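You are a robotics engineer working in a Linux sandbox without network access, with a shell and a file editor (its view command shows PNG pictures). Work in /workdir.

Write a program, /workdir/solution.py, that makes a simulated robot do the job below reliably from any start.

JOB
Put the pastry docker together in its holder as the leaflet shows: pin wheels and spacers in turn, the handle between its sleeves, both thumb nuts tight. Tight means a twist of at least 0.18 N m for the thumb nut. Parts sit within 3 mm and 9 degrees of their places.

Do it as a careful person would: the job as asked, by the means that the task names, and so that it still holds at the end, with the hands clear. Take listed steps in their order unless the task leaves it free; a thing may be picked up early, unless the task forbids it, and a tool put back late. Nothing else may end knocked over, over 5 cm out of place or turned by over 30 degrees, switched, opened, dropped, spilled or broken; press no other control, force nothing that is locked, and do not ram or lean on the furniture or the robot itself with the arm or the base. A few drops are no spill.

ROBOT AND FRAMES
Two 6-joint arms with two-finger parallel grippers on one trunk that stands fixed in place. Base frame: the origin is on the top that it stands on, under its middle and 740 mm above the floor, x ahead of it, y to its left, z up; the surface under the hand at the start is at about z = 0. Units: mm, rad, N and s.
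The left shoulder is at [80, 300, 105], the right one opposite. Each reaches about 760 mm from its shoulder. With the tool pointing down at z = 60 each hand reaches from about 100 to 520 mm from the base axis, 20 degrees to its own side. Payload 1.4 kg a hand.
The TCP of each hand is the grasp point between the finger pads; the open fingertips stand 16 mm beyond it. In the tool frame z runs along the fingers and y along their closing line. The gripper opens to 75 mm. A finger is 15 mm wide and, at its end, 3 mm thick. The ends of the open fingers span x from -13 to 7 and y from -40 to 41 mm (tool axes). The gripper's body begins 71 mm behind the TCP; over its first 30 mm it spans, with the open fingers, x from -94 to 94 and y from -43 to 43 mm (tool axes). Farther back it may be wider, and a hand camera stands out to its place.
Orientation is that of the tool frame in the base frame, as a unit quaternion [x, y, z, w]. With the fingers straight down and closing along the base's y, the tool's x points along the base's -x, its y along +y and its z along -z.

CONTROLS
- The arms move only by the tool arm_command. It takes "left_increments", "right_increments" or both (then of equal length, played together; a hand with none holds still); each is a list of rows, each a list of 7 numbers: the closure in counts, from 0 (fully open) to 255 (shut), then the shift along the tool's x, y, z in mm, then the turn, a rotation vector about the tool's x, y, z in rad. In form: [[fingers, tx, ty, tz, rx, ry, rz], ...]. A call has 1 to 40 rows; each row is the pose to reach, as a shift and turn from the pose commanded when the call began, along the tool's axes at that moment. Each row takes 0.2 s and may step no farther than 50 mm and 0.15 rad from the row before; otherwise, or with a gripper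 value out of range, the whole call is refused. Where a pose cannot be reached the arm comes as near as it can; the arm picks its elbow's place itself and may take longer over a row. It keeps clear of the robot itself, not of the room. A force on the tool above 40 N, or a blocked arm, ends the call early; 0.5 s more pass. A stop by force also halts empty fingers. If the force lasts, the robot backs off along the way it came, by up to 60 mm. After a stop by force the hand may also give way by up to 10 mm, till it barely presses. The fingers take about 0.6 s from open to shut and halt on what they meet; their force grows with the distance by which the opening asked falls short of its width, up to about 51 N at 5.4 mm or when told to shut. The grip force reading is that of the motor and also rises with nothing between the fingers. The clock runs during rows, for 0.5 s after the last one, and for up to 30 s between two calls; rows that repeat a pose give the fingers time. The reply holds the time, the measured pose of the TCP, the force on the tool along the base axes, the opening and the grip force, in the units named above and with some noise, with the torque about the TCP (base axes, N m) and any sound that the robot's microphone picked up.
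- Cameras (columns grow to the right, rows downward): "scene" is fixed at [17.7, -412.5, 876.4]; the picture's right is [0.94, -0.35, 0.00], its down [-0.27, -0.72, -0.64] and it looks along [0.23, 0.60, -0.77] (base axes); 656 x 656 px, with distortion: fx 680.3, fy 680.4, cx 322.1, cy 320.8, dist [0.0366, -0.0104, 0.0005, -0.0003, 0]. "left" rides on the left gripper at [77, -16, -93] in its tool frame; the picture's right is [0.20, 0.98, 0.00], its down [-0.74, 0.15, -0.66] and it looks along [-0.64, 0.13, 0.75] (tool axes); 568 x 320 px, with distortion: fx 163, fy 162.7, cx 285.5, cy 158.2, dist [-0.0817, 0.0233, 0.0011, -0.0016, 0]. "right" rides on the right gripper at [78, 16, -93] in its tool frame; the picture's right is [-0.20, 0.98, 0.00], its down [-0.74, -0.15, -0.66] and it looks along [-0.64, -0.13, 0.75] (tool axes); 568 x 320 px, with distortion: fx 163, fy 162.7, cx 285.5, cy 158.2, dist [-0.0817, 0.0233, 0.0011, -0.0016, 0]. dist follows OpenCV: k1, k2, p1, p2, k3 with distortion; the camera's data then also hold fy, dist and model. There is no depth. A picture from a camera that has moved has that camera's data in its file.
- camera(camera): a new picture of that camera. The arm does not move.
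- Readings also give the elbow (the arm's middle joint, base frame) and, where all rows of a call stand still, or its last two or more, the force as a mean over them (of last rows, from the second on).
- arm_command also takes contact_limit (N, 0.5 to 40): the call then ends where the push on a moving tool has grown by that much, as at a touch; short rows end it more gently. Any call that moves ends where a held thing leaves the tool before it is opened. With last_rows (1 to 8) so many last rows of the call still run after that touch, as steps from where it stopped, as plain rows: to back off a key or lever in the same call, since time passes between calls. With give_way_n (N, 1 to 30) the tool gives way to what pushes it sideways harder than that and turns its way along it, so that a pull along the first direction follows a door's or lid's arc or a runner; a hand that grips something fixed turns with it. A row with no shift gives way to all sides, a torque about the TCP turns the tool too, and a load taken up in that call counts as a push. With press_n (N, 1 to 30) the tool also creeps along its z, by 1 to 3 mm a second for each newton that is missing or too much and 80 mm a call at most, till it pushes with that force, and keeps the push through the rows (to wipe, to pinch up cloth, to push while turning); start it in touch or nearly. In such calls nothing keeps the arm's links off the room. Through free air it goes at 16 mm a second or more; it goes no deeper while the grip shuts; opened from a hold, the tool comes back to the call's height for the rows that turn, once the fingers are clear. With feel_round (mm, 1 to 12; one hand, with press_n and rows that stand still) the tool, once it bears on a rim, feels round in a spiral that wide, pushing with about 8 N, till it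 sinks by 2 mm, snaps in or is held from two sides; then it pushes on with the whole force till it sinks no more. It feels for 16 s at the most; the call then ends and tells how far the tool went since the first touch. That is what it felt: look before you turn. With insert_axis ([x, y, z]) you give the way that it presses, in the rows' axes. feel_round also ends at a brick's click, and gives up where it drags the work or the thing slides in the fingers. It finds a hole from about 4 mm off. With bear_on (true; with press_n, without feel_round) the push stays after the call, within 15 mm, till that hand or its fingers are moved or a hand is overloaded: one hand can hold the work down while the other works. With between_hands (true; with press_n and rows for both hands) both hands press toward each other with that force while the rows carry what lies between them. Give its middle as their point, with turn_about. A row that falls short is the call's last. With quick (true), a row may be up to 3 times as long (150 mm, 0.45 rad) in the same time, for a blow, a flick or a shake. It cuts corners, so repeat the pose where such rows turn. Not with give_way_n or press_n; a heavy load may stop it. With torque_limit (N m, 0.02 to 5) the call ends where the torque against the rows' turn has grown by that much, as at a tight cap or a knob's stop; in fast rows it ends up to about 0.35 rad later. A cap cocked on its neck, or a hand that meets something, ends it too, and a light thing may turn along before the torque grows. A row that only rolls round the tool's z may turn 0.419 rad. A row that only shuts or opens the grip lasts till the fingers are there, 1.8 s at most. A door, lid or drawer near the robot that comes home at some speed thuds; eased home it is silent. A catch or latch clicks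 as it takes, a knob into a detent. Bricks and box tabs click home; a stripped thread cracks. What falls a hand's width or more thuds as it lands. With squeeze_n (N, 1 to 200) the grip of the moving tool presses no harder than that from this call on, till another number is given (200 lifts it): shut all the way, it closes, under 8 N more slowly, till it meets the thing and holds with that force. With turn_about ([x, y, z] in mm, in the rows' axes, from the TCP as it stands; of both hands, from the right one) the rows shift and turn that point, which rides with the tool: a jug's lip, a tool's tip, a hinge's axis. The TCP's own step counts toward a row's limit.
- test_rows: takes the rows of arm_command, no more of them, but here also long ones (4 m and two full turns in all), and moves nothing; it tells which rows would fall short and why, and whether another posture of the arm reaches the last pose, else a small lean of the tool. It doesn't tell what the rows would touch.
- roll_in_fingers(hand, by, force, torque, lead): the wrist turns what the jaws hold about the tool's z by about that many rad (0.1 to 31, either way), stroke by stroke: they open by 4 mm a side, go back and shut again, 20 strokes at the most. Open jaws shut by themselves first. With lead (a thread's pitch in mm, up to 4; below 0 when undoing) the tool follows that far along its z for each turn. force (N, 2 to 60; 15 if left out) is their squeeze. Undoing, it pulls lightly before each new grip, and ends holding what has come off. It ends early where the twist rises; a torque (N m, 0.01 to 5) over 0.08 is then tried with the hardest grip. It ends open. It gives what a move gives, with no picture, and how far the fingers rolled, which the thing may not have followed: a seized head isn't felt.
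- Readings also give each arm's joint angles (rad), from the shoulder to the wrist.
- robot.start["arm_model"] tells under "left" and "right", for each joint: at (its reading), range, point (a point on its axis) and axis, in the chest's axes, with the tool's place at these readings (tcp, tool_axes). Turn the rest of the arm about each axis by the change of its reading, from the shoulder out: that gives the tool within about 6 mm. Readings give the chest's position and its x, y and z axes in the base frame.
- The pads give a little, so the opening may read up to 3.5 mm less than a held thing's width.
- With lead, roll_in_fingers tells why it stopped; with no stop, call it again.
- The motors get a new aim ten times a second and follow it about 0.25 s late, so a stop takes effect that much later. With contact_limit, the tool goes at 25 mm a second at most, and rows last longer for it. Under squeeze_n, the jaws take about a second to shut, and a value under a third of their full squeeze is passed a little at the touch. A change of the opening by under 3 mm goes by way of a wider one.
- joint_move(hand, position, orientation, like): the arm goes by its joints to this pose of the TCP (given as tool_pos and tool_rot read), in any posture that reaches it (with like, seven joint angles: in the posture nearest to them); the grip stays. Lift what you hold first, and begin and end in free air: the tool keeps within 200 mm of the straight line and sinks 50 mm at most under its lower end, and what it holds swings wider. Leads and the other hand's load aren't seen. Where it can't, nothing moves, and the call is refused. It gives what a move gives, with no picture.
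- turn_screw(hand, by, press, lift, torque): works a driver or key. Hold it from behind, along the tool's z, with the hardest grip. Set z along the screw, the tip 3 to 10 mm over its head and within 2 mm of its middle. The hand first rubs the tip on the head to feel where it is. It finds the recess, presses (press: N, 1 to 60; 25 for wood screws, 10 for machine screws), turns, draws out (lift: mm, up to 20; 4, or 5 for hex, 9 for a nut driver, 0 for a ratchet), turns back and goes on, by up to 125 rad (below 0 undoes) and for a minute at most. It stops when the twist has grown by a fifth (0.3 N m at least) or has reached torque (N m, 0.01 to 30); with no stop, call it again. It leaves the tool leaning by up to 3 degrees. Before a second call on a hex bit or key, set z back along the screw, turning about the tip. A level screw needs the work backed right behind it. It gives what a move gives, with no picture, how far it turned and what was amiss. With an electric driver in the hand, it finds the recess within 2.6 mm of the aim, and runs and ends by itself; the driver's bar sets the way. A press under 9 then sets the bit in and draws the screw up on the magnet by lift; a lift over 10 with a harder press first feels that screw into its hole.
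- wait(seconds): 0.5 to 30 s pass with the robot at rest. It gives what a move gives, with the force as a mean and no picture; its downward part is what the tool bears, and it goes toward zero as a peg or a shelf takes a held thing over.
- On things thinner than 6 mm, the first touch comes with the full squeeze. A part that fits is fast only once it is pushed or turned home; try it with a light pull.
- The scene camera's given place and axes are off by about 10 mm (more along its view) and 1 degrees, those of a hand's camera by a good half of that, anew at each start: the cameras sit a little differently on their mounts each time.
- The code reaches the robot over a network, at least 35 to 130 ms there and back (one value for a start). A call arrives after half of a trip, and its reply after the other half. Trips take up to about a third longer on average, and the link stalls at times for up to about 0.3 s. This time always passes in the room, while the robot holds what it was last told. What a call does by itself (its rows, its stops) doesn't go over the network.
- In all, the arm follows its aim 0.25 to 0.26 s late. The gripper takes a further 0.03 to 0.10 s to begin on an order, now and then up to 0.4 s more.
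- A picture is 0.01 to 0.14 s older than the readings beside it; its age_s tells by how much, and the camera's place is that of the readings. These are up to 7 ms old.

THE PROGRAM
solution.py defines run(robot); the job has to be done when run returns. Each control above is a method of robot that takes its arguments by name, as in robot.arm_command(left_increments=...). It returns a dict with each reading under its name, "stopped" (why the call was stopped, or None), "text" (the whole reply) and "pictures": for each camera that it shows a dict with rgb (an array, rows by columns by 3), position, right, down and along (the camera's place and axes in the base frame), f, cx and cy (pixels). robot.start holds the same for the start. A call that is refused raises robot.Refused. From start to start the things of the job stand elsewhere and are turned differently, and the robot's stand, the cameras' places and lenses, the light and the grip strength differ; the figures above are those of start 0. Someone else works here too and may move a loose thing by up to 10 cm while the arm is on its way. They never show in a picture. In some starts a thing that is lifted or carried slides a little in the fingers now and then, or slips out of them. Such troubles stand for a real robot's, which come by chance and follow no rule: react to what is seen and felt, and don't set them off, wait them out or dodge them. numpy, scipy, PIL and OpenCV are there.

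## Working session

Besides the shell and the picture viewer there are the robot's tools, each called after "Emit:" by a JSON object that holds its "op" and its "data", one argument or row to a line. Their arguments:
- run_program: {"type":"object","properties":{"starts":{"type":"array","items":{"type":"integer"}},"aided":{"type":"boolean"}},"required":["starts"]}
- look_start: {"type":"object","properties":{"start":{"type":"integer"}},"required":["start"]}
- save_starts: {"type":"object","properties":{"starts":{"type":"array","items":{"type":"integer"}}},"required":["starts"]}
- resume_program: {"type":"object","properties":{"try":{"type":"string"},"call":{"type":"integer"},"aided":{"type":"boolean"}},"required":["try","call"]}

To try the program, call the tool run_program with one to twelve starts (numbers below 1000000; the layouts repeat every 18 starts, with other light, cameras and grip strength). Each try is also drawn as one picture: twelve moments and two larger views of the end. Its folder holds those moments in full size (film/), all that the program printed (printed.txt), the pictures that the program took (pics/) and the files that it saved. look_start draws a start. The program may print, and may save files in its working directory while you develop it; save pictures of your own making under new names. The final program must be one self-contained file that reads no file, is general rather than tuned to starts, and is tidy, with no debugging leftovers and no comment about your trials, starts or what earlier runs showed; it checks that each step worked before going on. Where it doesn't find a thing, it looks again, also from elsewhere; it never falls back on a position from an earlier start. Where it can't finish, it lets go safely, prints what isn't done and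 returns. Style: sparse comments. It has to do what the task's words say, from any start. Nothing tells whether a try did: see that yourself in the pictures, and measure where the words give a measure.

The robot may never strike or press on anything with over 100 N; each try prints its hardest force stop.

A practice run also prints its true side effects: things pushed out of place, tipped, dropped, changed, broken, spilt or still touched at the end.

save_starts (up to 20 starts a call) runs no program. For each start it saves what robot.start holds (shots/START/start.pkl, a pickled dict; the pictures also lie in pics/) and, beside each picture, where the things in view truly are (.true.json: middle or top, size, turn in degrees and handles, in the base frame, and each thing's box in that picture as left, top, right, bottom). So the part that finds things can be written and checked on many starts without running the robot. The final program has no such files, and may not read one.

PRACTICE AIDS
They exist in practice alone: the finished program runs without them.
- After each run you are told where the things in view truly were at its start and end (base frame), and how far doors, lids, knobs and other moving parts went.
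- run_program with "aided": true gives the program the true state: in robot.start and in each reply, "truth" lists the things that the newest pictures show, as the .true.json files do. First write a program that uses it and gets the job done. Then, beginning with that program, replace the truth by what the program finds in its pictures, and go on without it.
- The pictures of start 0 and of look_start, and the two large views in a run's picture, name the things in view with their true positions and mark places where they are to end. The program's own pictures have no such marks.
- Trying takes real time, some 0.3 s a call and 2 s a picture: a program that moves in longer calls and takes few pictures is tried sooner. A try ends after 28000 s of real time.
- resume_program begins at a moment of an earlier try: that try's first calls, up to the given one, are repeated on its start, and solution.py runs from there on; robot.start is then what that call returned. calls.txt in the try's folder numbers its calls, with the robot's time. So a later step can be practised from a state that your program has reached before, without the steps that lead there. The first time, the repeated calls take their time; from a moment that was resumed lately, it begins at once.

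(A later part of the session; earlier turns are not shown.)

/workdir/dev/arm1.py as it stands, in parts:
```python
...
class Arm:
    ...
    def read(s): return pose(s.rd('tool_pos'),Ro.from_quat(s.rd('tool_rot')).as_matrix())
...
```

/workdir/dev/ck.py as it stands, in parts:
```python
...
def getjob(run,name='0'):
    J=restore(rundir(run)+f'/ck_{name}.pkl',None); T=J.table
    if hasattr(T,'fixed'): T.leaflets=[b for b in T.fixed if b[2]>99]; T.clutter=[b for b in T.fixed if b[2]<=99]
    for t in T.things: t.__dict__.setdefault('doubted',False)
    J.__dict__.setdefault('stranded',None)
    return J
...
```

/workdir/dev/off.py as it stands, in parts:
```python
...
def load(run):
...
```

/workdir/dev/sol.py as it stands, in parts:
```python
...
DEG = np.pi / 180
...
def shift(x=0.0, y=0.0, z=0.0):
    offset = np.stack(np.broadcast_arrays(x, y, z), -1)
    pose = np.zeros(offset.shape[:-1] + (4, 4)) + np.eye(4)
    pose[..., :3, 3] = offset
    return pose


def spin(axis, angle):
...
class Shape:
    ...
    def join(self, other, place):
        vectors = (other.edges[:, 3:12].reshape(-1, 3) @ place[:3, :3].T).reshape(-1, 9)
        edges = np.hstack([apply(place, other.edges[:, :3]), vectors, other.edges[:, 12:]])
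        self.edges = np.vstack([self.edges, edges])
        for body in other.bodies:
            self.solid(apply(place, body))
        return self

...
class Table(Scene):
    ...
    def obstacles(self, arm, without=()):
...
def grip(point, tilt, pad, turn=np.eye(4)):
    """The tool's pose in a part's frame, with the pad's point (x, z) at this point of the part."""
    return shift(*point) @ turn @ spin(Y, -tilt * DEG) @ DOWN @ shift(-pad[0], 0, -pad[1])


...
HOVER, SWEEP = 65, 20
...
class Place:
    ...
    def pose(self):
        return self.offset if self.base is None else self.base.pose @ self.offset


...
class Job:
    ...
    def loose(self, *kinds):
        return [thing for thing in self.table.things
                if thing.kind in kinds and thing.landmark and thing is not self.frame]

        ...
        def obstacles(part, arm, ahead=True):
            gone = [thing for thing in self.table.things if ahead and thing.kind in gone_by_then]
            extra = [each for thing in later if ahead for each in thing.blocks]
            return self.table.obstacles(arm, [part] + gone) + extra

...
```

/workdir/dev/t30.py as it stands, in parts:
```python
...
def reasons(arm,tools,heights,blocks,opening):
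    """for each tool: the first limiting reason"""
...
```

View /workdir/v/a.png

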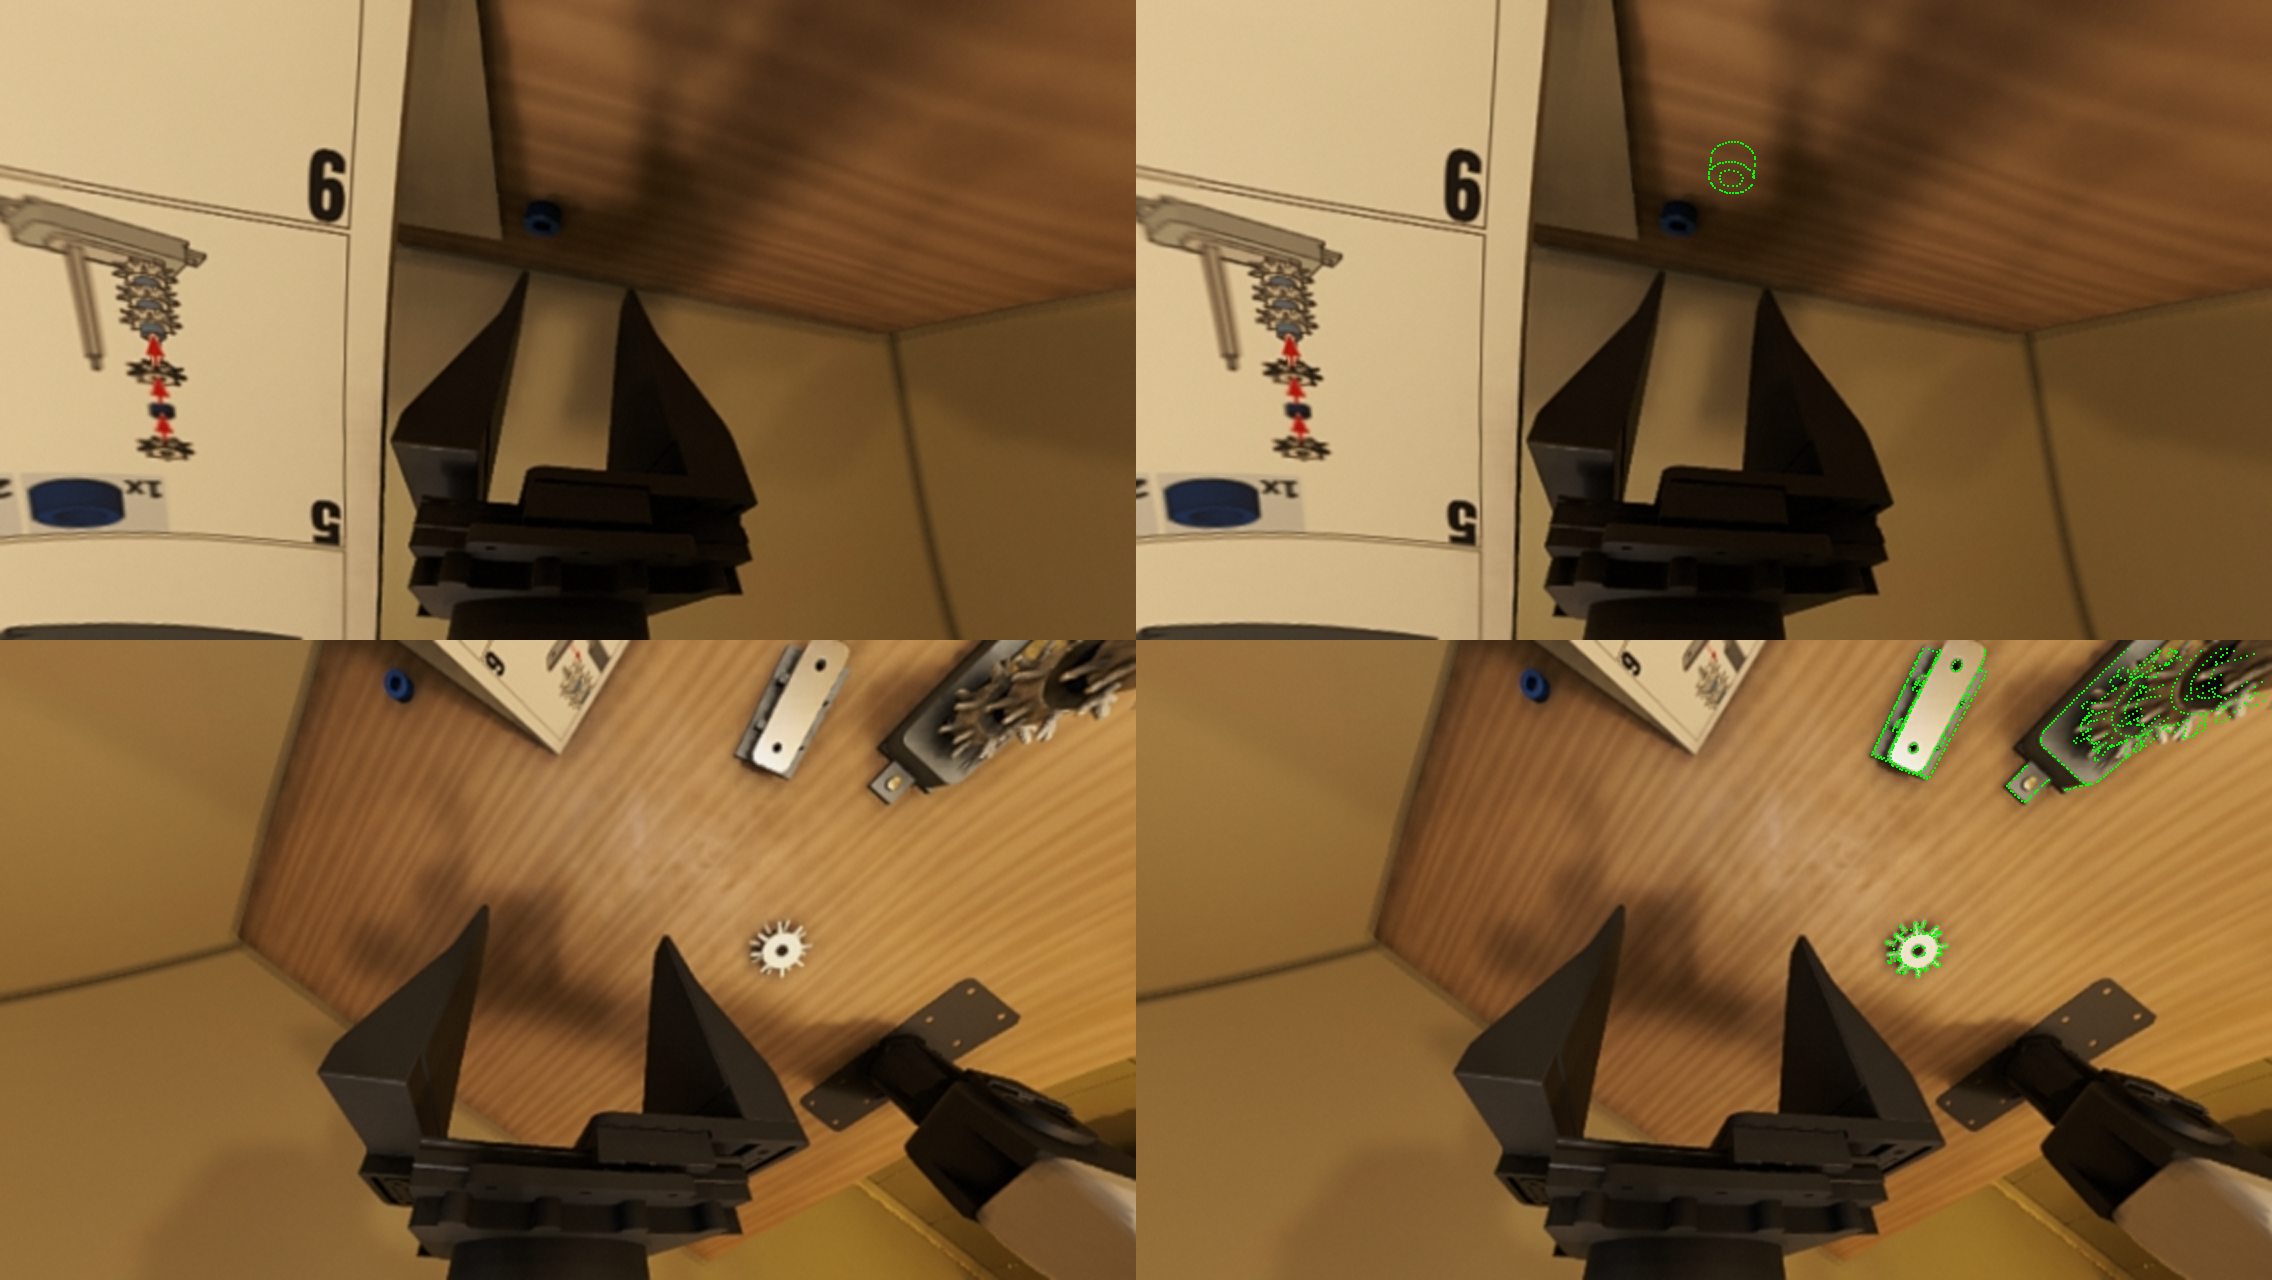

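View /workdir/v/b.png

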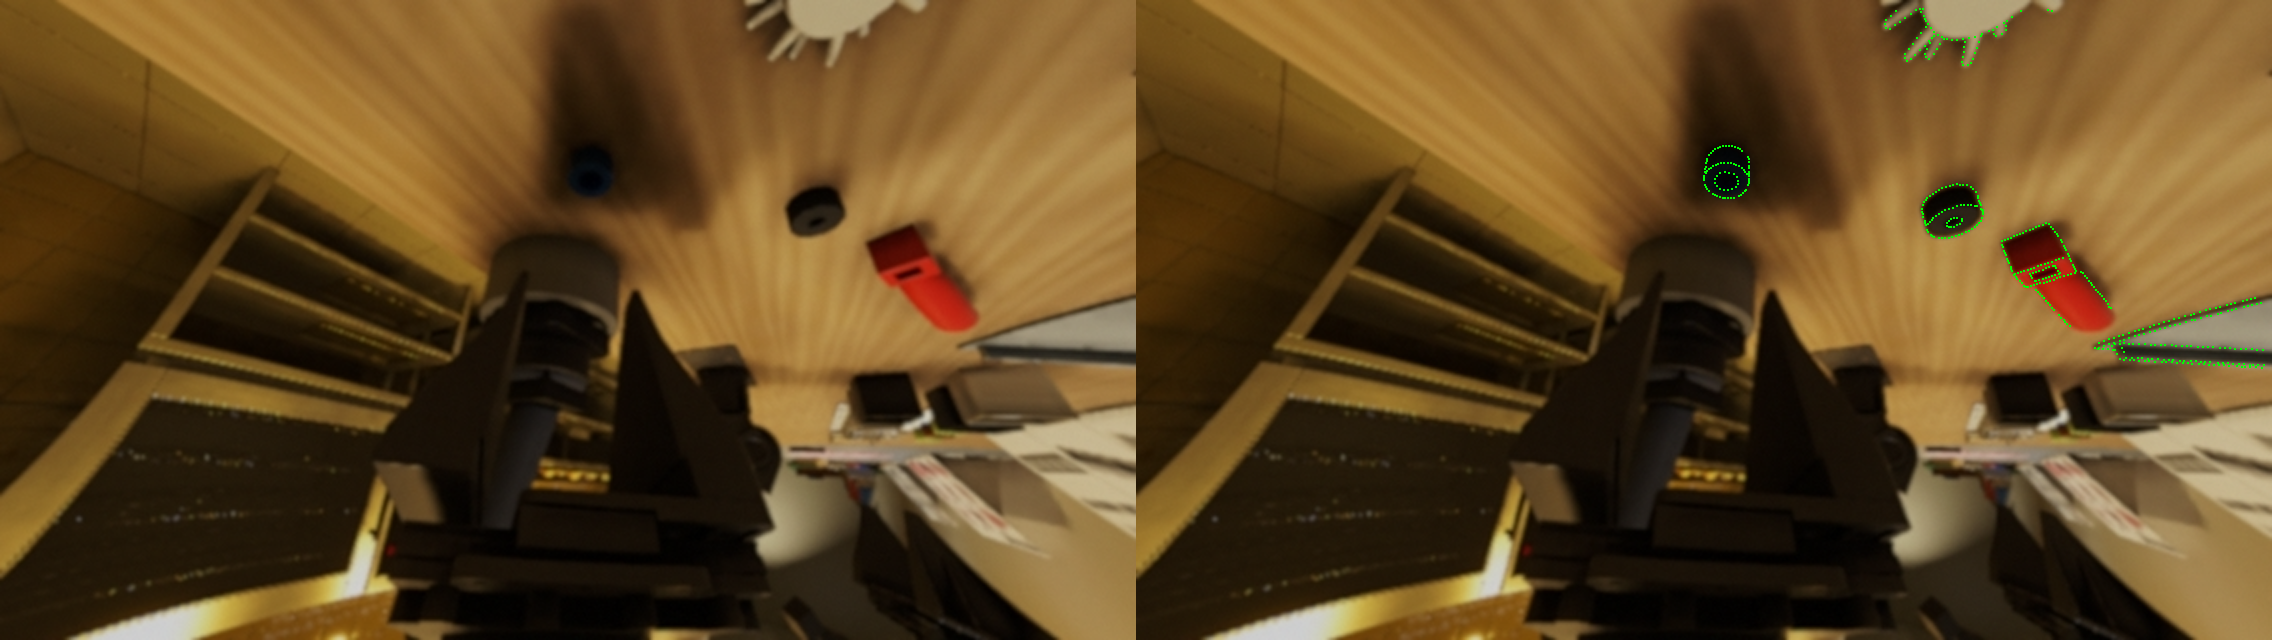

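```bash
cd /workdir/dev; cat > t49.py <<'E'
from t30 import *
J=getjob(sys.argv[1],sys.argv[2]); T=J.table; place=J.places[J.done]
part=J.loose(place.kind)[0]; part.pose=shift(*eval(sys.argv[3])); arm=T.arms[0]; out=[]
for tilt in (24,32,40,45):
  for lean in (0,-10,10,-20,20,-30,30):
    for off in (0,-20,20):
      g=grip((0,0,7),tilt,(1,11.5+abs(lean)/10),spin(X,lean*DEG))@shift(y=off)
      R=reasons(arm,part.pose@spin(Z,np.arange(0,360,7.5)*DEG)@g,[HOVER,30,0],T.obstacles(arm,[part]),75 if off else 36)
      out+=[(r[0],tilt,lean,off,*r[1:]) for r in R[:1]]
for r in sorted(out,key=lambda r:-r[0])[:10]: print(r[1:4],'gap %.0f own %.0f m %.2f'%r[4:7],*r[7:])
E
python3 t49.py 36.61 8 "(659,326,0)"; cd ../runs; for s in 59 51 53 54; do echo == $s; n=$(grep -n "heard" 036_start$s/trace.txt | head -1 | cut -d: -f1); sed -n "$((n-7)),$((n+4))p" 036_start$s/trace.txt | cut -c1-140; done
```

```text
(40, -10, 0) gap -1 own 60 m 0.80 [664.0, 81.0, 300.0, 0.0] [  5.  51. -29. -64. -12.   2.] 41.0
(45, 0, 0) gap -7 own 60 m 0.59 [664.0, 81.0, 300.0, 0.0] [  8.  56. -37. -55. -31. -37.] 45.0
(40, 0, 20) gap -10 own 60 m 0.79 [664.0, 81.0, 300.0, 0.0] [  4.  51. -29. -64.  -3.  -4.] 40.0
(45, 0, 20) gap -10 own 60 m 1.04 [664.0, 81.0, 300.0, 0.0] [  4.  47. -18. -75.  -4.  -4.] 45.0
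(40, 0, 0) gap -12 own 60 m 0.81 [664.0, 81.0, 300.0, 0.0] [  2.  51. -28. -64.  -2.  -2.] 40.0
(40, 10, 0) gap -19 own 60 m 0.33 [664.0, 81.0, 300.0, 0.0] [  7.  58. -43. -47. -30. -56.] 41.0
(45, 10, 20) gap -20 own 60 m 0.78 [664.0, 81.0, 300.0, 0.0] [  8.  53. -30. -64. -25. -41.] 46.0
(40, 10, 20) gap -26 own 60 m 0.50 [664.0, 81.0, 300.0, 0.0] [  7.  56. -39. -55. -21. -42.] 41.0
(45, -10, -20) gap -27 own 60 m 0.64 [664.0, 81.0, 300.0, 0.0] [  8.  55. -35. -56. -33. -24.] 46.0
(40, -10, -20) gap -33 own 60 m 0.44 [664.0, 81.0, 300.0, 0.0] [  6.  57. -41. -51. -26. -18.] 41.0
== 59
[167 316s]   look l[23, 19, 1, -47, 1, -1] fix [0.6 0.9 1. ] n3 
[167 316s]   refind wheel True 0.86 [-0.  -0.1 -0. ]
[175 325s]   picked w51.9
[178 330s]   look l[23, -19, 15, -21, 3, 5] fix [ 0.7 -0.5 -0.6] n13 load wheel 0.73 d[-2.4 -0.1 -0.2] [ 0.  0. -4.] w51.9 frame [-0.1  0.1 
[179 332s]   approach [0 0] [0.3 0. ]
[181 336s]   sink 141.1 -> 114.4 (aim 116.0) (4,) [ 0.7 -0.1] n2 rz 162.2 F [2.8 1.  1.9] w51.9
[182 338s]   lowered [  0.6   0.4 103.2]
[183 338s] NOTE heard: thud
[183 338s]   enter wheel
[186 341s]   look l[23, -19, 15, -21, 4, 4] fix [ 0.7 -0.2 -0.6] n14  frame [-0.   0.1 -0. ] [ 0.1  0.1 -0.2]
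[186 341s]   confirm wheel 0.82
[186 341s] === step 2 spacer
== 51
[422 682s]   look l[-28, 23, -7, -40, -3, 2] fix [0.7 0.7 1.3] n6 
[422 682s]   refind sleeve True 0.83 [-0.  0. -0.]
[431 691s]   picked w20.9
[434 695s]   look l[-35, -11, 6, -20, 0, 6] fix [ 0.3 -0.2  0. ] n9 load sleeve 0.59 d[-1.  -0.1 -0.1] [-0.  0. -0.] w20.9 frame [-0.1  0.1 
[437 698s]   approach [0 0] [-0.1 -0.1]
[439 702s]   sink 141.4 -> 113.4 (aim 116.0) (4,) [-0.1 -0.1] n2 rz 175.7 F [-2.2  3.  -2.7] w20.9
[440 704s]   lowered [ 0.4 -1.2 86.2]
[441 705s] NOTE heard: thud
[441 705s]   enter sleeve
[444 708s]   look l[-36, -11, 4, -19, 1, 7] fix [ 0.3  0.1 -0.2] n9  frame [-0.1  0.3 -0. ] [0.3 0.  0.1]
[444 708s]   confirm sleeve 0.83
[444 708s] === step 11 handle
== 53
[421 638s]   look l[-37, 10, 11, -43, -3, 3] fix [-0.1  0.8  0.6] n4 
[421 638s]   refind sleeve True 0.78 [-0.  0. -0.]
[430 648s]   picked w19.9
[433 653s]   look l[-8, -16, 9, -12, -16, -30] fix [ 0.5  0.4 -0.5] n6 load sleeve 0.60 d[ 0.1  0.6 -0.9] [2. 1. 0.] w19.9 frame [-0.2  0.2 
[438 657s]   approach [0 0] [0.5 0.5]
[440 662s]   sink 141.0 -> 115.4 (aim 116.0) (4,) [ 1. -0.] n2 rz 174.7 F [0.4 0.5 0.6] w19.9
[441 664s]   lowered [ 0.1 -0.4 82.5]
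[442 665s] NOTE heard: thud
[442 665s]   enter sleeve
[445 668s]   look l[-7, -17, 10, -12, -17, -31] fix [ 0.8  0.8 -0.7] n6  frame [-0.1  0.3 -0. ] [0.3 0.  0.3]
[445 668s]   confirm sleeve 0.74
[445 668s] === step 11 handle
== 54
[173 304s]   look l[9, -19, 40, -44, 1, 2] fix [ 0.2 -0.2  0.1] n11 
[173 304s]   refind wheel True 0.85 [-0.  0.  0.]
[182 314s]   picked w51.9
[185 319s]   look l[-31, -13, 10, -14, 18, 43] fix [ 0.9 -0.7 -0.1] n15 load wheel 0.72 d[0.  0.4 0.4] [ 1.  1. -2.] w51.9 frame [-0.1  0.3 
[188 322s]   approach [0 0] [-0.   0.1]
[190 327s]   sink 141.4 -> 114.6 (aim 116.0) (4,) [0.6 0.2] n2 rz 159.4 F [-0.2  0.1  1.1] w51.9
[191 328s]   lowered [-0.2  0.  99.7]
[192 329s] NOTE heard: thud
[192 329s]   enter wheel
[195 332s]   look l[-30, -14, 11, -15, 18, 43] fix [ 0.8 -0.4 -0.3] n14  frame [ 0.   0.3 -0.1] [0.3 0.  0.1]
[195 332s]   confirm wheel 0.87
[195 332s] === step 2 spacer
```

```bash
cd /workdir/runs; grep -B3 "no room" 036_start55/trace.txt 036_start51/trace.txt 036_start62/trace.txt 036_start59/trace.txt | grep -v "^--" | cut -d/ -f2 | cut -c11-135 | grep -v "SETBACK\|refind"; python3 - <<'E'
import pickle,re
for s in (55,51,62,59):
    L=pickle.load(open(f'/workdir/runs/036_start{s}/log.pkl','rb'))
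    for i,(nm,k,r) in enumerate(L):
        if nm=='test_rows' and 'fall short' in r['text']: print(s,i,r['text'][28:150])
E
```

```text
[373 640s] pick spacer [165.5 235.1   6. ] left tilt 24
[376 646s]   look l[-39, -47, 52, -20, 16, 35] fix [ 0.3 -0.7 -1.3] n11  frame [0.1 0.1 0. ] [-0.  -0.   0.1]
[378 648s] pick spacer [165.6 234.4   6. ] left tilt 16
[381 650s]   look l[-32, -39, 49, -19, 12, 31] fix [ 0.2 -0.5 -0.6] n9  frame [-0.   0.4  0.1] [-0.   0.  -0.5]
[383 652s] pick spacer [165.3 234.6   6. ] right tilt 32
[388 664s]   look r[81, 42, -31, -44, 0, -8] fix [2.6 3.6 0.1] n10  frame [ 1.5 -1.5 -0.6] [ 0.5  0.3 -0.6]
[390 666s] pick spacer [165.8 235.4   6. ] right tilt 24
[393 670s]   look r[80, 57, -62, -21, 0, -7] fix [2.9 2.9 1.3] n8  frame [ 0.8 -0.7 -0.2] [0.3 0.1 0.4]
[385 611s] pick wheel [200.2 230.1   7. ] left tilt 40
[389 624s]   look l[4, -45, 55, -28, -38, -59] fix [-0.3  0.9 -0.6] n9  frame [ 0.2 -0.  -0. ] [-0.4  0.  -0.1]
[391 626s] pick wheel [200.3 229.8   7. ] left tilt 32
[394 632s]   look l[-43, -42, 52, -30, 23, 51] fix [ 0.2 -0.3 -0.5] n7  frame [0.3 0.4 0.1] [ 0.2 -0.  -0.7]
[354 560s] pick spacer [100.5 182.    6. ] right tilt 32
[357 564s]   look r[83, 27, -7, -50, 3, 8] fix [2.2 1.3 0.2] n2 
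[100 175s] pick handle [174.  191.   12.2] left tilt 20
[103 203s]   look l[-50, -10, 38, -12, 8, -24] fix [-1.8  0.5 -0.1] n7 
55 377 row 3, 4, 5, 6 (row 3: the arm would meet the robot's body; short by 16.0 mm and 0.0 rad; no clear posture reaches the las
55 382 row 4, 5, 6 (row 4: the arm would meet the robot's body; short by 14.0 mm and 0.0 rad; no clear posture reaches the last p
55 389  row 5 (row 5: the arm would meet the robot's body; short by 3.0 mm and 0.0 rad; no clear posture reaches the last pose fr
55 394  row 4, 5 (row 4: the arm would meet the other arm; short by 17.0 mm and 0.0 rad; no clear posture reaches the last pose f
51 390 row 1, 2, 3, 4, 5, 6 (row 1: the arm would meet the robot's body; short by 13.0 mm and 0.0 rad; another posture of the arm
51 395 row 4, 5 (row 4: the arm would meet the robot's body; short by 3.0 mm and 0.0 rad; no clear posture reaches the last pose 
62 358  row 4, 5 (row 4: the arm would meet the robot's body; short by 13.0 mm and 0.0 rad; no clear posture reaches the last pos
59 104 row 5, 6 (row 5: the arm would meet the robot's body; short by 7.0 mm and 0.0 rad; no clear posture reaches the last pose 
```

```bash
cd /workdir/runs; sed -n '/step 13/,/step 14/p' 036_start54/trace.txt | cut -c1-175 | head -44; echo ...; sed -n '/step 13/,/step 14/p' 036_start54/trace.txt | cut -c1-175 | tail -14
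```

```text
[473 712s] === step 13 plate
[473 712s] pick plate [368.8 254.8  15.5] left tilt 24
[476 717s]   look l[-4, 8, 13, -23, -23, -81] fix [ 1.3  0.5 -0.3] n6  frame [ 0.2  1.2 -0. ] [-0.2  0.  -0.4]
[476 717s]   refind plate True 0.82 [-0. -0.  0.]
[482 724s]   picked w29.5
[485 728s]   look l[-24, -5, 4, -7, -22, -65] fix [ 0.5  0.1 -0.9] n5 load plate 0.74 d[ 0.7  0.4 -0.2] [ 0. -0. -0.] w29.5 frame [ 0.3 -0.1  0. ] [-0.3  0.1  0.2]
[490 733s]   approach [0. 0.] [0.1 0.2]
[492 737s]   sink 18.4 -> 16.0 (aim 0.5) (4,) [-0.6  0.3] n2 rz 180.7 F [-3.2  1.8  1.9] w29.5
[495 740s]   look l[-25, -7, 6, -9, -21, -63] fix [ 0.5  0.1 -1.2] n5 load plate 0.80 d[0.1 0.1 0.1] [ 0. -0.  0.] w29.5 frame [-0.4 -0.2 -0.1] [ 0.8 -0.1  0.5]
[500 744s]   approach [1.6 0. ] [0.8 0.4]
[502 749s]   sink 19.5 -> 16.1 (aim 0.5) (4,) [0.7 0.7] n2 rz 180.5 F [ 0.  -0.6  8. ] w29.5
[505 751s]   look l[-24, -9, 8, -10, -21, -63] fix [ 0.1  0.1 -1.1] n5 load plate 0.72 d[-0.2  0.   0.2] [ 0. -0. -0.] w29.5 frame [-1.  -0.2 -0.1] [ 0.7 -0.2  0.8]
[510 756s]   approach [-1.6  0. ] [ 0.1 -0.3]
[512 760s]   sink 18.4 -> 16.6 (aim 0.5) (4,) [ 0.4 -0. ] n2 rz 180.7 F [0.6 0.9 6.4] w29.5
[515 762s]   look l[-24, -9, 8, -11, -22, -63] fix [ 0.1  0.1 -1.3] n5 load plate 0.78 d[ 0.7 -0.4 -1.1] [ 0. -1.  0.] w29.5 frame [-0.7 -0.1 -0.1] [ 0.7 -0.3  0.8]
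[520 767s]   approach [0. 0.] [0.7 0.2]
[522 772s]   sink 19.4 -> 17.1 (aim 0.5) (4,) [0.  0.8] n2 rz 180.3 F [-3.2  0.9  1.7] w29.5
[525 774s]   look l[-24, -10, 9, -12, -23, -64] fix [ 0.5  0.4 -1.4] n5 load plate 0.79 d[ 0.4 -0.2 -0.7] [ 0. -1.  0.] w29.5 frame [-0.5 -0.2 -0.1] [ 0.8 -0.2  0.8]
[527 776s]   approach [3.2 0. ] [-0.   0.1]
[529 781s]   sink 18.9 -> 17.1 (aim 0.5) (4,) [-0.  -0.3] n2 rz 180.0 F [-2.   0.9  3. ] w29.5
[532 783s]   look l[-23, -10, 10, -12, -24, -65] fix [ 0.2  0.4 -1.2] n4 load plate 0.79 d[ 0.1  0.  -0.1] [ 0. -1. -0.] w29.5 frame [-0.5 -0.2 -0.1] [ 0.7 -0.2  0.6]
[537 788s]   approach [-3.2  0. ] [ 0.7 -0.8]
[539 792s]   sink 20.1 -> 17.8 (aim 0.5) (4,) [ 0.4 -1.1] n2 rz 180.7 F [-2.2  1.4  2.8] w29.5
[542 794s]   look l[-23, -10, 10, -13, -24, -64] fix [-0.2  0.1 -1. ] n4 load plate 0.89 d[-0.3  0.1  0.5] [-0. -0. -0.] w29.5 frame [-1.   0.1 -0.1] [ 0.6 -0.3  0.9]
[547 799s]   approach [0.8 1.4] [-0.4 -0. ]
[549 803s]   sink 19.3 -> 17.1 (aim 0.5) (4,) [ 0.2 -0. ] n2 rz 180.2 F [-2.2  0.8  3. ] w29.5
[552 805s]   look l[-22, -10, 10, -12, -25, -65] fix [ 0.5  0.5 -1.4] n4 load plate 0.86 d[-0.5  0.3  0.9] [-0. -0. -0.] w29.5 frame [-0.8 -0.3 -0.1] [ 0.7 -0.3  0.4]
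[557 810s]   approach [-0.8 -1.4] [0.3 1. ]
[559 814s]   sink 18.6 -> 16.3 (aim 0.5) (4,) [0.1 0.8] n2 rz 180.0 F [0.1 0.6 9.2] w29.5
[562 817s]   look l[-21, -10, 10, -12, -26, -66] fix [ 0.2  0.3 -1.1] n4 load plate 0.86 d[ 0.4 -0.  -0.5] [ 0. -1.  0.] w29.5 frame [-0.5 -0.  -0.1] [ 0.7 -0.2  0.9]
[566 820s]   approach [-0.8  1.4] [ 0.1 -0.3]
[568 825s]   sink 18.9 -> 16.6 (aim 0.5) (4,) [ 0.5 -0.4] n2 rz 180.1 F [-2.4  0.   0.7] w29.5
[571 827s]   look l[-22, -10, 10, -12, -26, -65] fix [ 0.5  0.5 -1.3] n4 load plate 0.84 d[-0.4  0.1  0.6] [-1. -0. -0.] w29.5 frame [-0.8 -0.2 -0.1] [ 0.8 -0.3  0.8]
[576 831s]   approach [ 0.8 -1.4] [ 0.1 -0. ]
[578 836s]   sink 18.7 -> 16.1 (aim 0.5) (4,) [-0.5 -0.8] n2 rz 179.8 F [-1.3  2.2 12.7] w29.5
[581 838s]   look l[-21, -10, 10, -12, -27, -66] fix [ 0.5  0.6 -1.3] n4 load plate 0.83 d[ 0.1 -0.  -0.1] [ 0. -0.  0.] w29.5 frame [-0.5 -0.3 -0.1] [ 0.7 -0.2  0.6]
[586 843s]   approach [4.8 0. ] [-0.1 -0.8]
[588 847s]   sink 19.2 -> 16.4 (aim 0.5) (4,) [ 0.  -0.7] n2 rz 180.2 F [-1.8  2.2  3. ] w29.5
[591 849s]   look l[-19, -10, 10, -10, -28, -68] fix [ 0.4  0.5 -1.1] n4 load plate 0.80 d[-0.2  0.1  0.4] [-0. -0. -0.] w29.5 frame [-0.5 -0.2 -0.1] [ 0.7 -0.2  0.5]
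[596 854s]   approach [-4.8  0. ] [-0.2 -0.4]
[598 858s]   sink 19.6 -> 15.9 (aim 0.5) (4,) [ 0.  -0.5] n2 rz 179.9 F [-1.1  1.4  5.7] w29.5
[599 859s] SETBACK the plate would not go on < insert<fit_part<advance<mount<work<run<run<run<<module><_run_code<_run
[603 862s]   look l[-21, -9, 8, -10, -28, -65] fix [ 0.7  0.7 -1.2] n5 load plate 0.79 d[-0.2  0.   0.1] [-0. -1.  0.] w29.5 frame [-1.2  0.2 -0.1] [ 0.3 -0.4  0.5]
[607 866s]   approach [0. 0.] [ 0.1 -0.3]
...
[720 1015s] pick plate [216.7 267.2   2.5] left tilt 32
[723 1017s]   look l[-31, -32, 48, -23, 31, 74] fix [-0.  -1.2  0.5] n5  frame [-0.   0.5  0. ] [ 0.1  0.1 -0.9]
[723 1017s]   refind plate True 0.61 [-0.1  0.   0. ]
[730 1025s]   picked w29.2
[733 1032s]   look l[-19, -8, 8, -9, -30, -69] fix [ 1.   0.6 -0.9] n5 load plate 0.83 d[ 1.2 -0.2  3.4] [-0.  0. -0.] w29.1 frame [0.5 0.1 0.1] [-0.2  0.2 -0.1]
[738 1037s]   approach [0. 0.] [-0.1 -0.6]
[740 1042s]   sink 18.6 -> 15.3 (aim 0.5) (4,) [-0.5 -0.4] n2 rz 183.0 F [-1.6  0.9  6.6] w29.1
[743 1044s]   look l[-19, -9, 9, -10, -31, -69] fix [ 1.   0.7 -1.1] n5 load plate 0.88 d[-0.3 -0.   0.5] [-0.  0. -0.] w29.1 frame [0.4 0.1 0.1] [-0.1  0.2 -0.1]
[748 1048s]   approach [1.6 0. ] [-0.2 -0.1]
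[750 1052s]   sink 18.4 -> 0.2 (aim 0.5) (4,) [ 1.1 -0.2] n2 rz 168.1 F [ 4.  -0.5  2.1] w29.1
[751 1054s]   enter plate
[754 1056s]   look l[-19, -9, 7, -8, -30, -69] fix [ 0.8  0.7 -1.2] n4  frame [ 0.  0. -0.] [-0.1  0.1  0.6]
[754 1056s]   confirm plate 0.84
[754 1056s] === step 14 nut
```

```bash
cd /workdir/runs; python3 - <<'E'
import glob,re
for d in sorted(glob.glob('03[46]_start*')+glob.glob('027_start*')):
    t=open(d+'/trace.txt').read(); out=[]
    for m in re.finditer(r'=== step (\d+) (\w+)\n(.*?)(?=\[[^\]]*\] === step|\Z)',t,re.S):
        n=len(re.findall(r'approach',m.group(3)))-(m.group(2)=='nut')
        if m.group(2)=='plate':
            lk=re.findall(r'look (\w\[[^\]]*\]).*load plate',m.group(3)); ap=re.findall(r'approach (\[[^\]]*\]).*\n.*sink \S+ -> (\S+) .*?\) (\[[^\]]*\])',m.group(3))
            pl='%s %s %s'%(lk[0] if lk else '',ap[-1][0] if ap else '',' '.join(a[1] for a in ap[:7]))
        out.append(n)
    print(d[:3],d[9:],''.join('%x'%min(n,15) for n in np.clip(out,0,99)) if 0 else ' '.join(map(str,out)),'|',pl if len(out)>13 else '')
E
```

```text
027 18 1 1 1 1 3 1 3 1 1 1 1 1 1 1 3 1 | l[-24, -6, 4, -7, -22, -64] [0. 0.] 0.3
027 19 1 1 1 1 1 1 1 1 1 2 1 1 1 1 1 1 | l[18, -31, 24, -7, 3, 72] [0. 0.] -0.9
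027 20 1 1 1 1 1 1 1 1 1 3 1 1 3 8 1 -1 | l[-25, -9, 7, -12, -19, -57] [-0.8 -1.4] 15.6 15.6 16.1 16.0 16.7 16.2 16.3
027 21 3 1 1 1 1 1 1 1 0 | 
027 22 0 | 
027 23 1 1 1 1 1 1 11 1 2 1 1 1 1 0 |   
027 24 1 4 1 1 1 1 1 1 0 | 
027 25 8 1 1 1 1 1 1 1 1 1 1 0 | 
027 26 2 1 1 1 1 1 1 1 1 1 1 1 1 10 1 | l[-47, 19, -21, -19, -29, -33] [ 0.8 -1.4] 14.6 15.2 15.2 14.5 14.8 15.0 16.4
027 27 1 1 1 1 1 1 1 1 1 0 | 
027 28 1 1 1 1 1 1 1 1 1 3 1 1 1 7 1 2 | r[33, -3, 2, -11, 18, 59] [0.8 1.4] 14.3 14.1 14.5 14.1 14.2 14.4 -1.4
027 35 1 1 1 1 1 1 1 1 1 1 1 1 1 3 1 -1 | l[-6, -19, 16, -9, -17, -80] [-1.6  0. ] 16.3 16.4 0.9
034 29 1 1 1 1 1 1 1 1 1 1 1 1 1 1 1 1 | l[-24, -6, 6, -9, -21, -66] [0. 0.] 1.1
034 30 1 1 1 1 1 1 1 1 1 1 1 1 1 1 1 1 | l[-51, 11, -11, -28, -22, -32] [0. 0.] 0.0
034 31 1 1 1 1 1 1 1 1 1 1 1 1 1 6 1 1 | r[46, 8, -8, -17, 17, 39] [-3.2  0. ] 15.8 16.1 15.9 15.8 15.8 0.2
034 32 3 1 1 1 1 1 1 1 1 1 1 132 | 
034 33 1 1 1 1 1 1 1 1 14 | 
034 34 1 1 1 1 1 1 1 1 1 1 1 2 | 
034 38 1 1 1 1 1 1 1 1 1 1 1 2 3 1 2 1 | l[-25, -8, 6, -11, -20, -58] [0. 0.] 0.2
034 39 1 1 1 1 1 1 1 1 1 1 1 1 1 20 1 1 | l[-42, 3, -4, -16, -18, -46] [-0.8 -1.4] 16.1 16.0 16.4 16.4 16.1 16.5 16.3
034 40 3 1 1 1 1 1 1 1 1 5 1 2 1 4 1 1 | l[-45, 0, -1, -21, -17, -44] [0. 0.] 15.3 15.7 16.7 0.3
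034 41 1 1 1 1 1 1 2 1 1 1 1 1 | 
034 42 1 1 1 1 1 1 1 1 8 | 
034 45 1 1 1 1 1 1 1 1 1 2 1 1 1 4 1 1 | l[-52, 18, -22, -15, -19, -32] [0. 0.] 16.8 17.0 17.4 1.3
036 46 1 1 1 1 1 1 1 1 1 1 1 1 1 3 2 1 | r[32, -3, 2, -12, 19, 59] [-1.6  0. ] 16.3 16.4 0.4
036 49 3 1 1 1 1 1 1 1 1 1 1 1 1 1 1 1 | r[49, 15, -18, -9, 11, 38] [0. 0.] 0.8
036 50 3 1 1 1 1 1 1 1 1 3 1 1 1 3 1 1 | r[53, 13, -16, -21, 14, 27] [-1.6  0. ] 15.4 15.6 0.3
036 51 1 1 1 1 1 1 1 1 1 1 1 1 1 2 1 1 | l[-23, -8, 7, -9, -24, -63] [1.6 0. ] 15.4 0.2
036 52 1 1 1 1 1 1 1 1 0 | 
036 53 1 1 1 1 1 1 1 1 1 1 1 1 1 8 2 1 | l[-6, -20, 17, -9, -17, -80] [-0.8 -1.4] 15.7 15.5 15.8 16.4 16.8 16.0 15.9
036 54 1 1 1 1 1 1 1 1 5 1 1 1 1 26 1 1 | l[-24, -5, 4, -7, -22, -65] [1.6 0. ] 16.0 16.1 16.6 17.1 17.1 17.8 17.1
036 55 1 1 1 1 2 1 1 1 1 1 1 1 1 1 1 1 | l[18, -31, 25, -8, 2, 72] [0. 0.] -0.6
036 59 1 1 1 1 1 1 1 1 1 1 1 1 1 1 1 1 | l[-16, -18, 24, -11, 31, -73] [0. 0.] -1.1
036 60 3 1 1 1 1 1 1 1 1 1 1 1 1 1 1 1 | l[-42, 3, -5, -16, -18, -46] [0. 0.] 0.3
036 61 1 1 1 1 1 1 1 1 0 | 
036 62 1 1 1 1 1 1 1 1 1 1 1 1 1 1 2 1 | l[-50, 25, -32, -8, -24, -35] [0. 0.] 0.5
```

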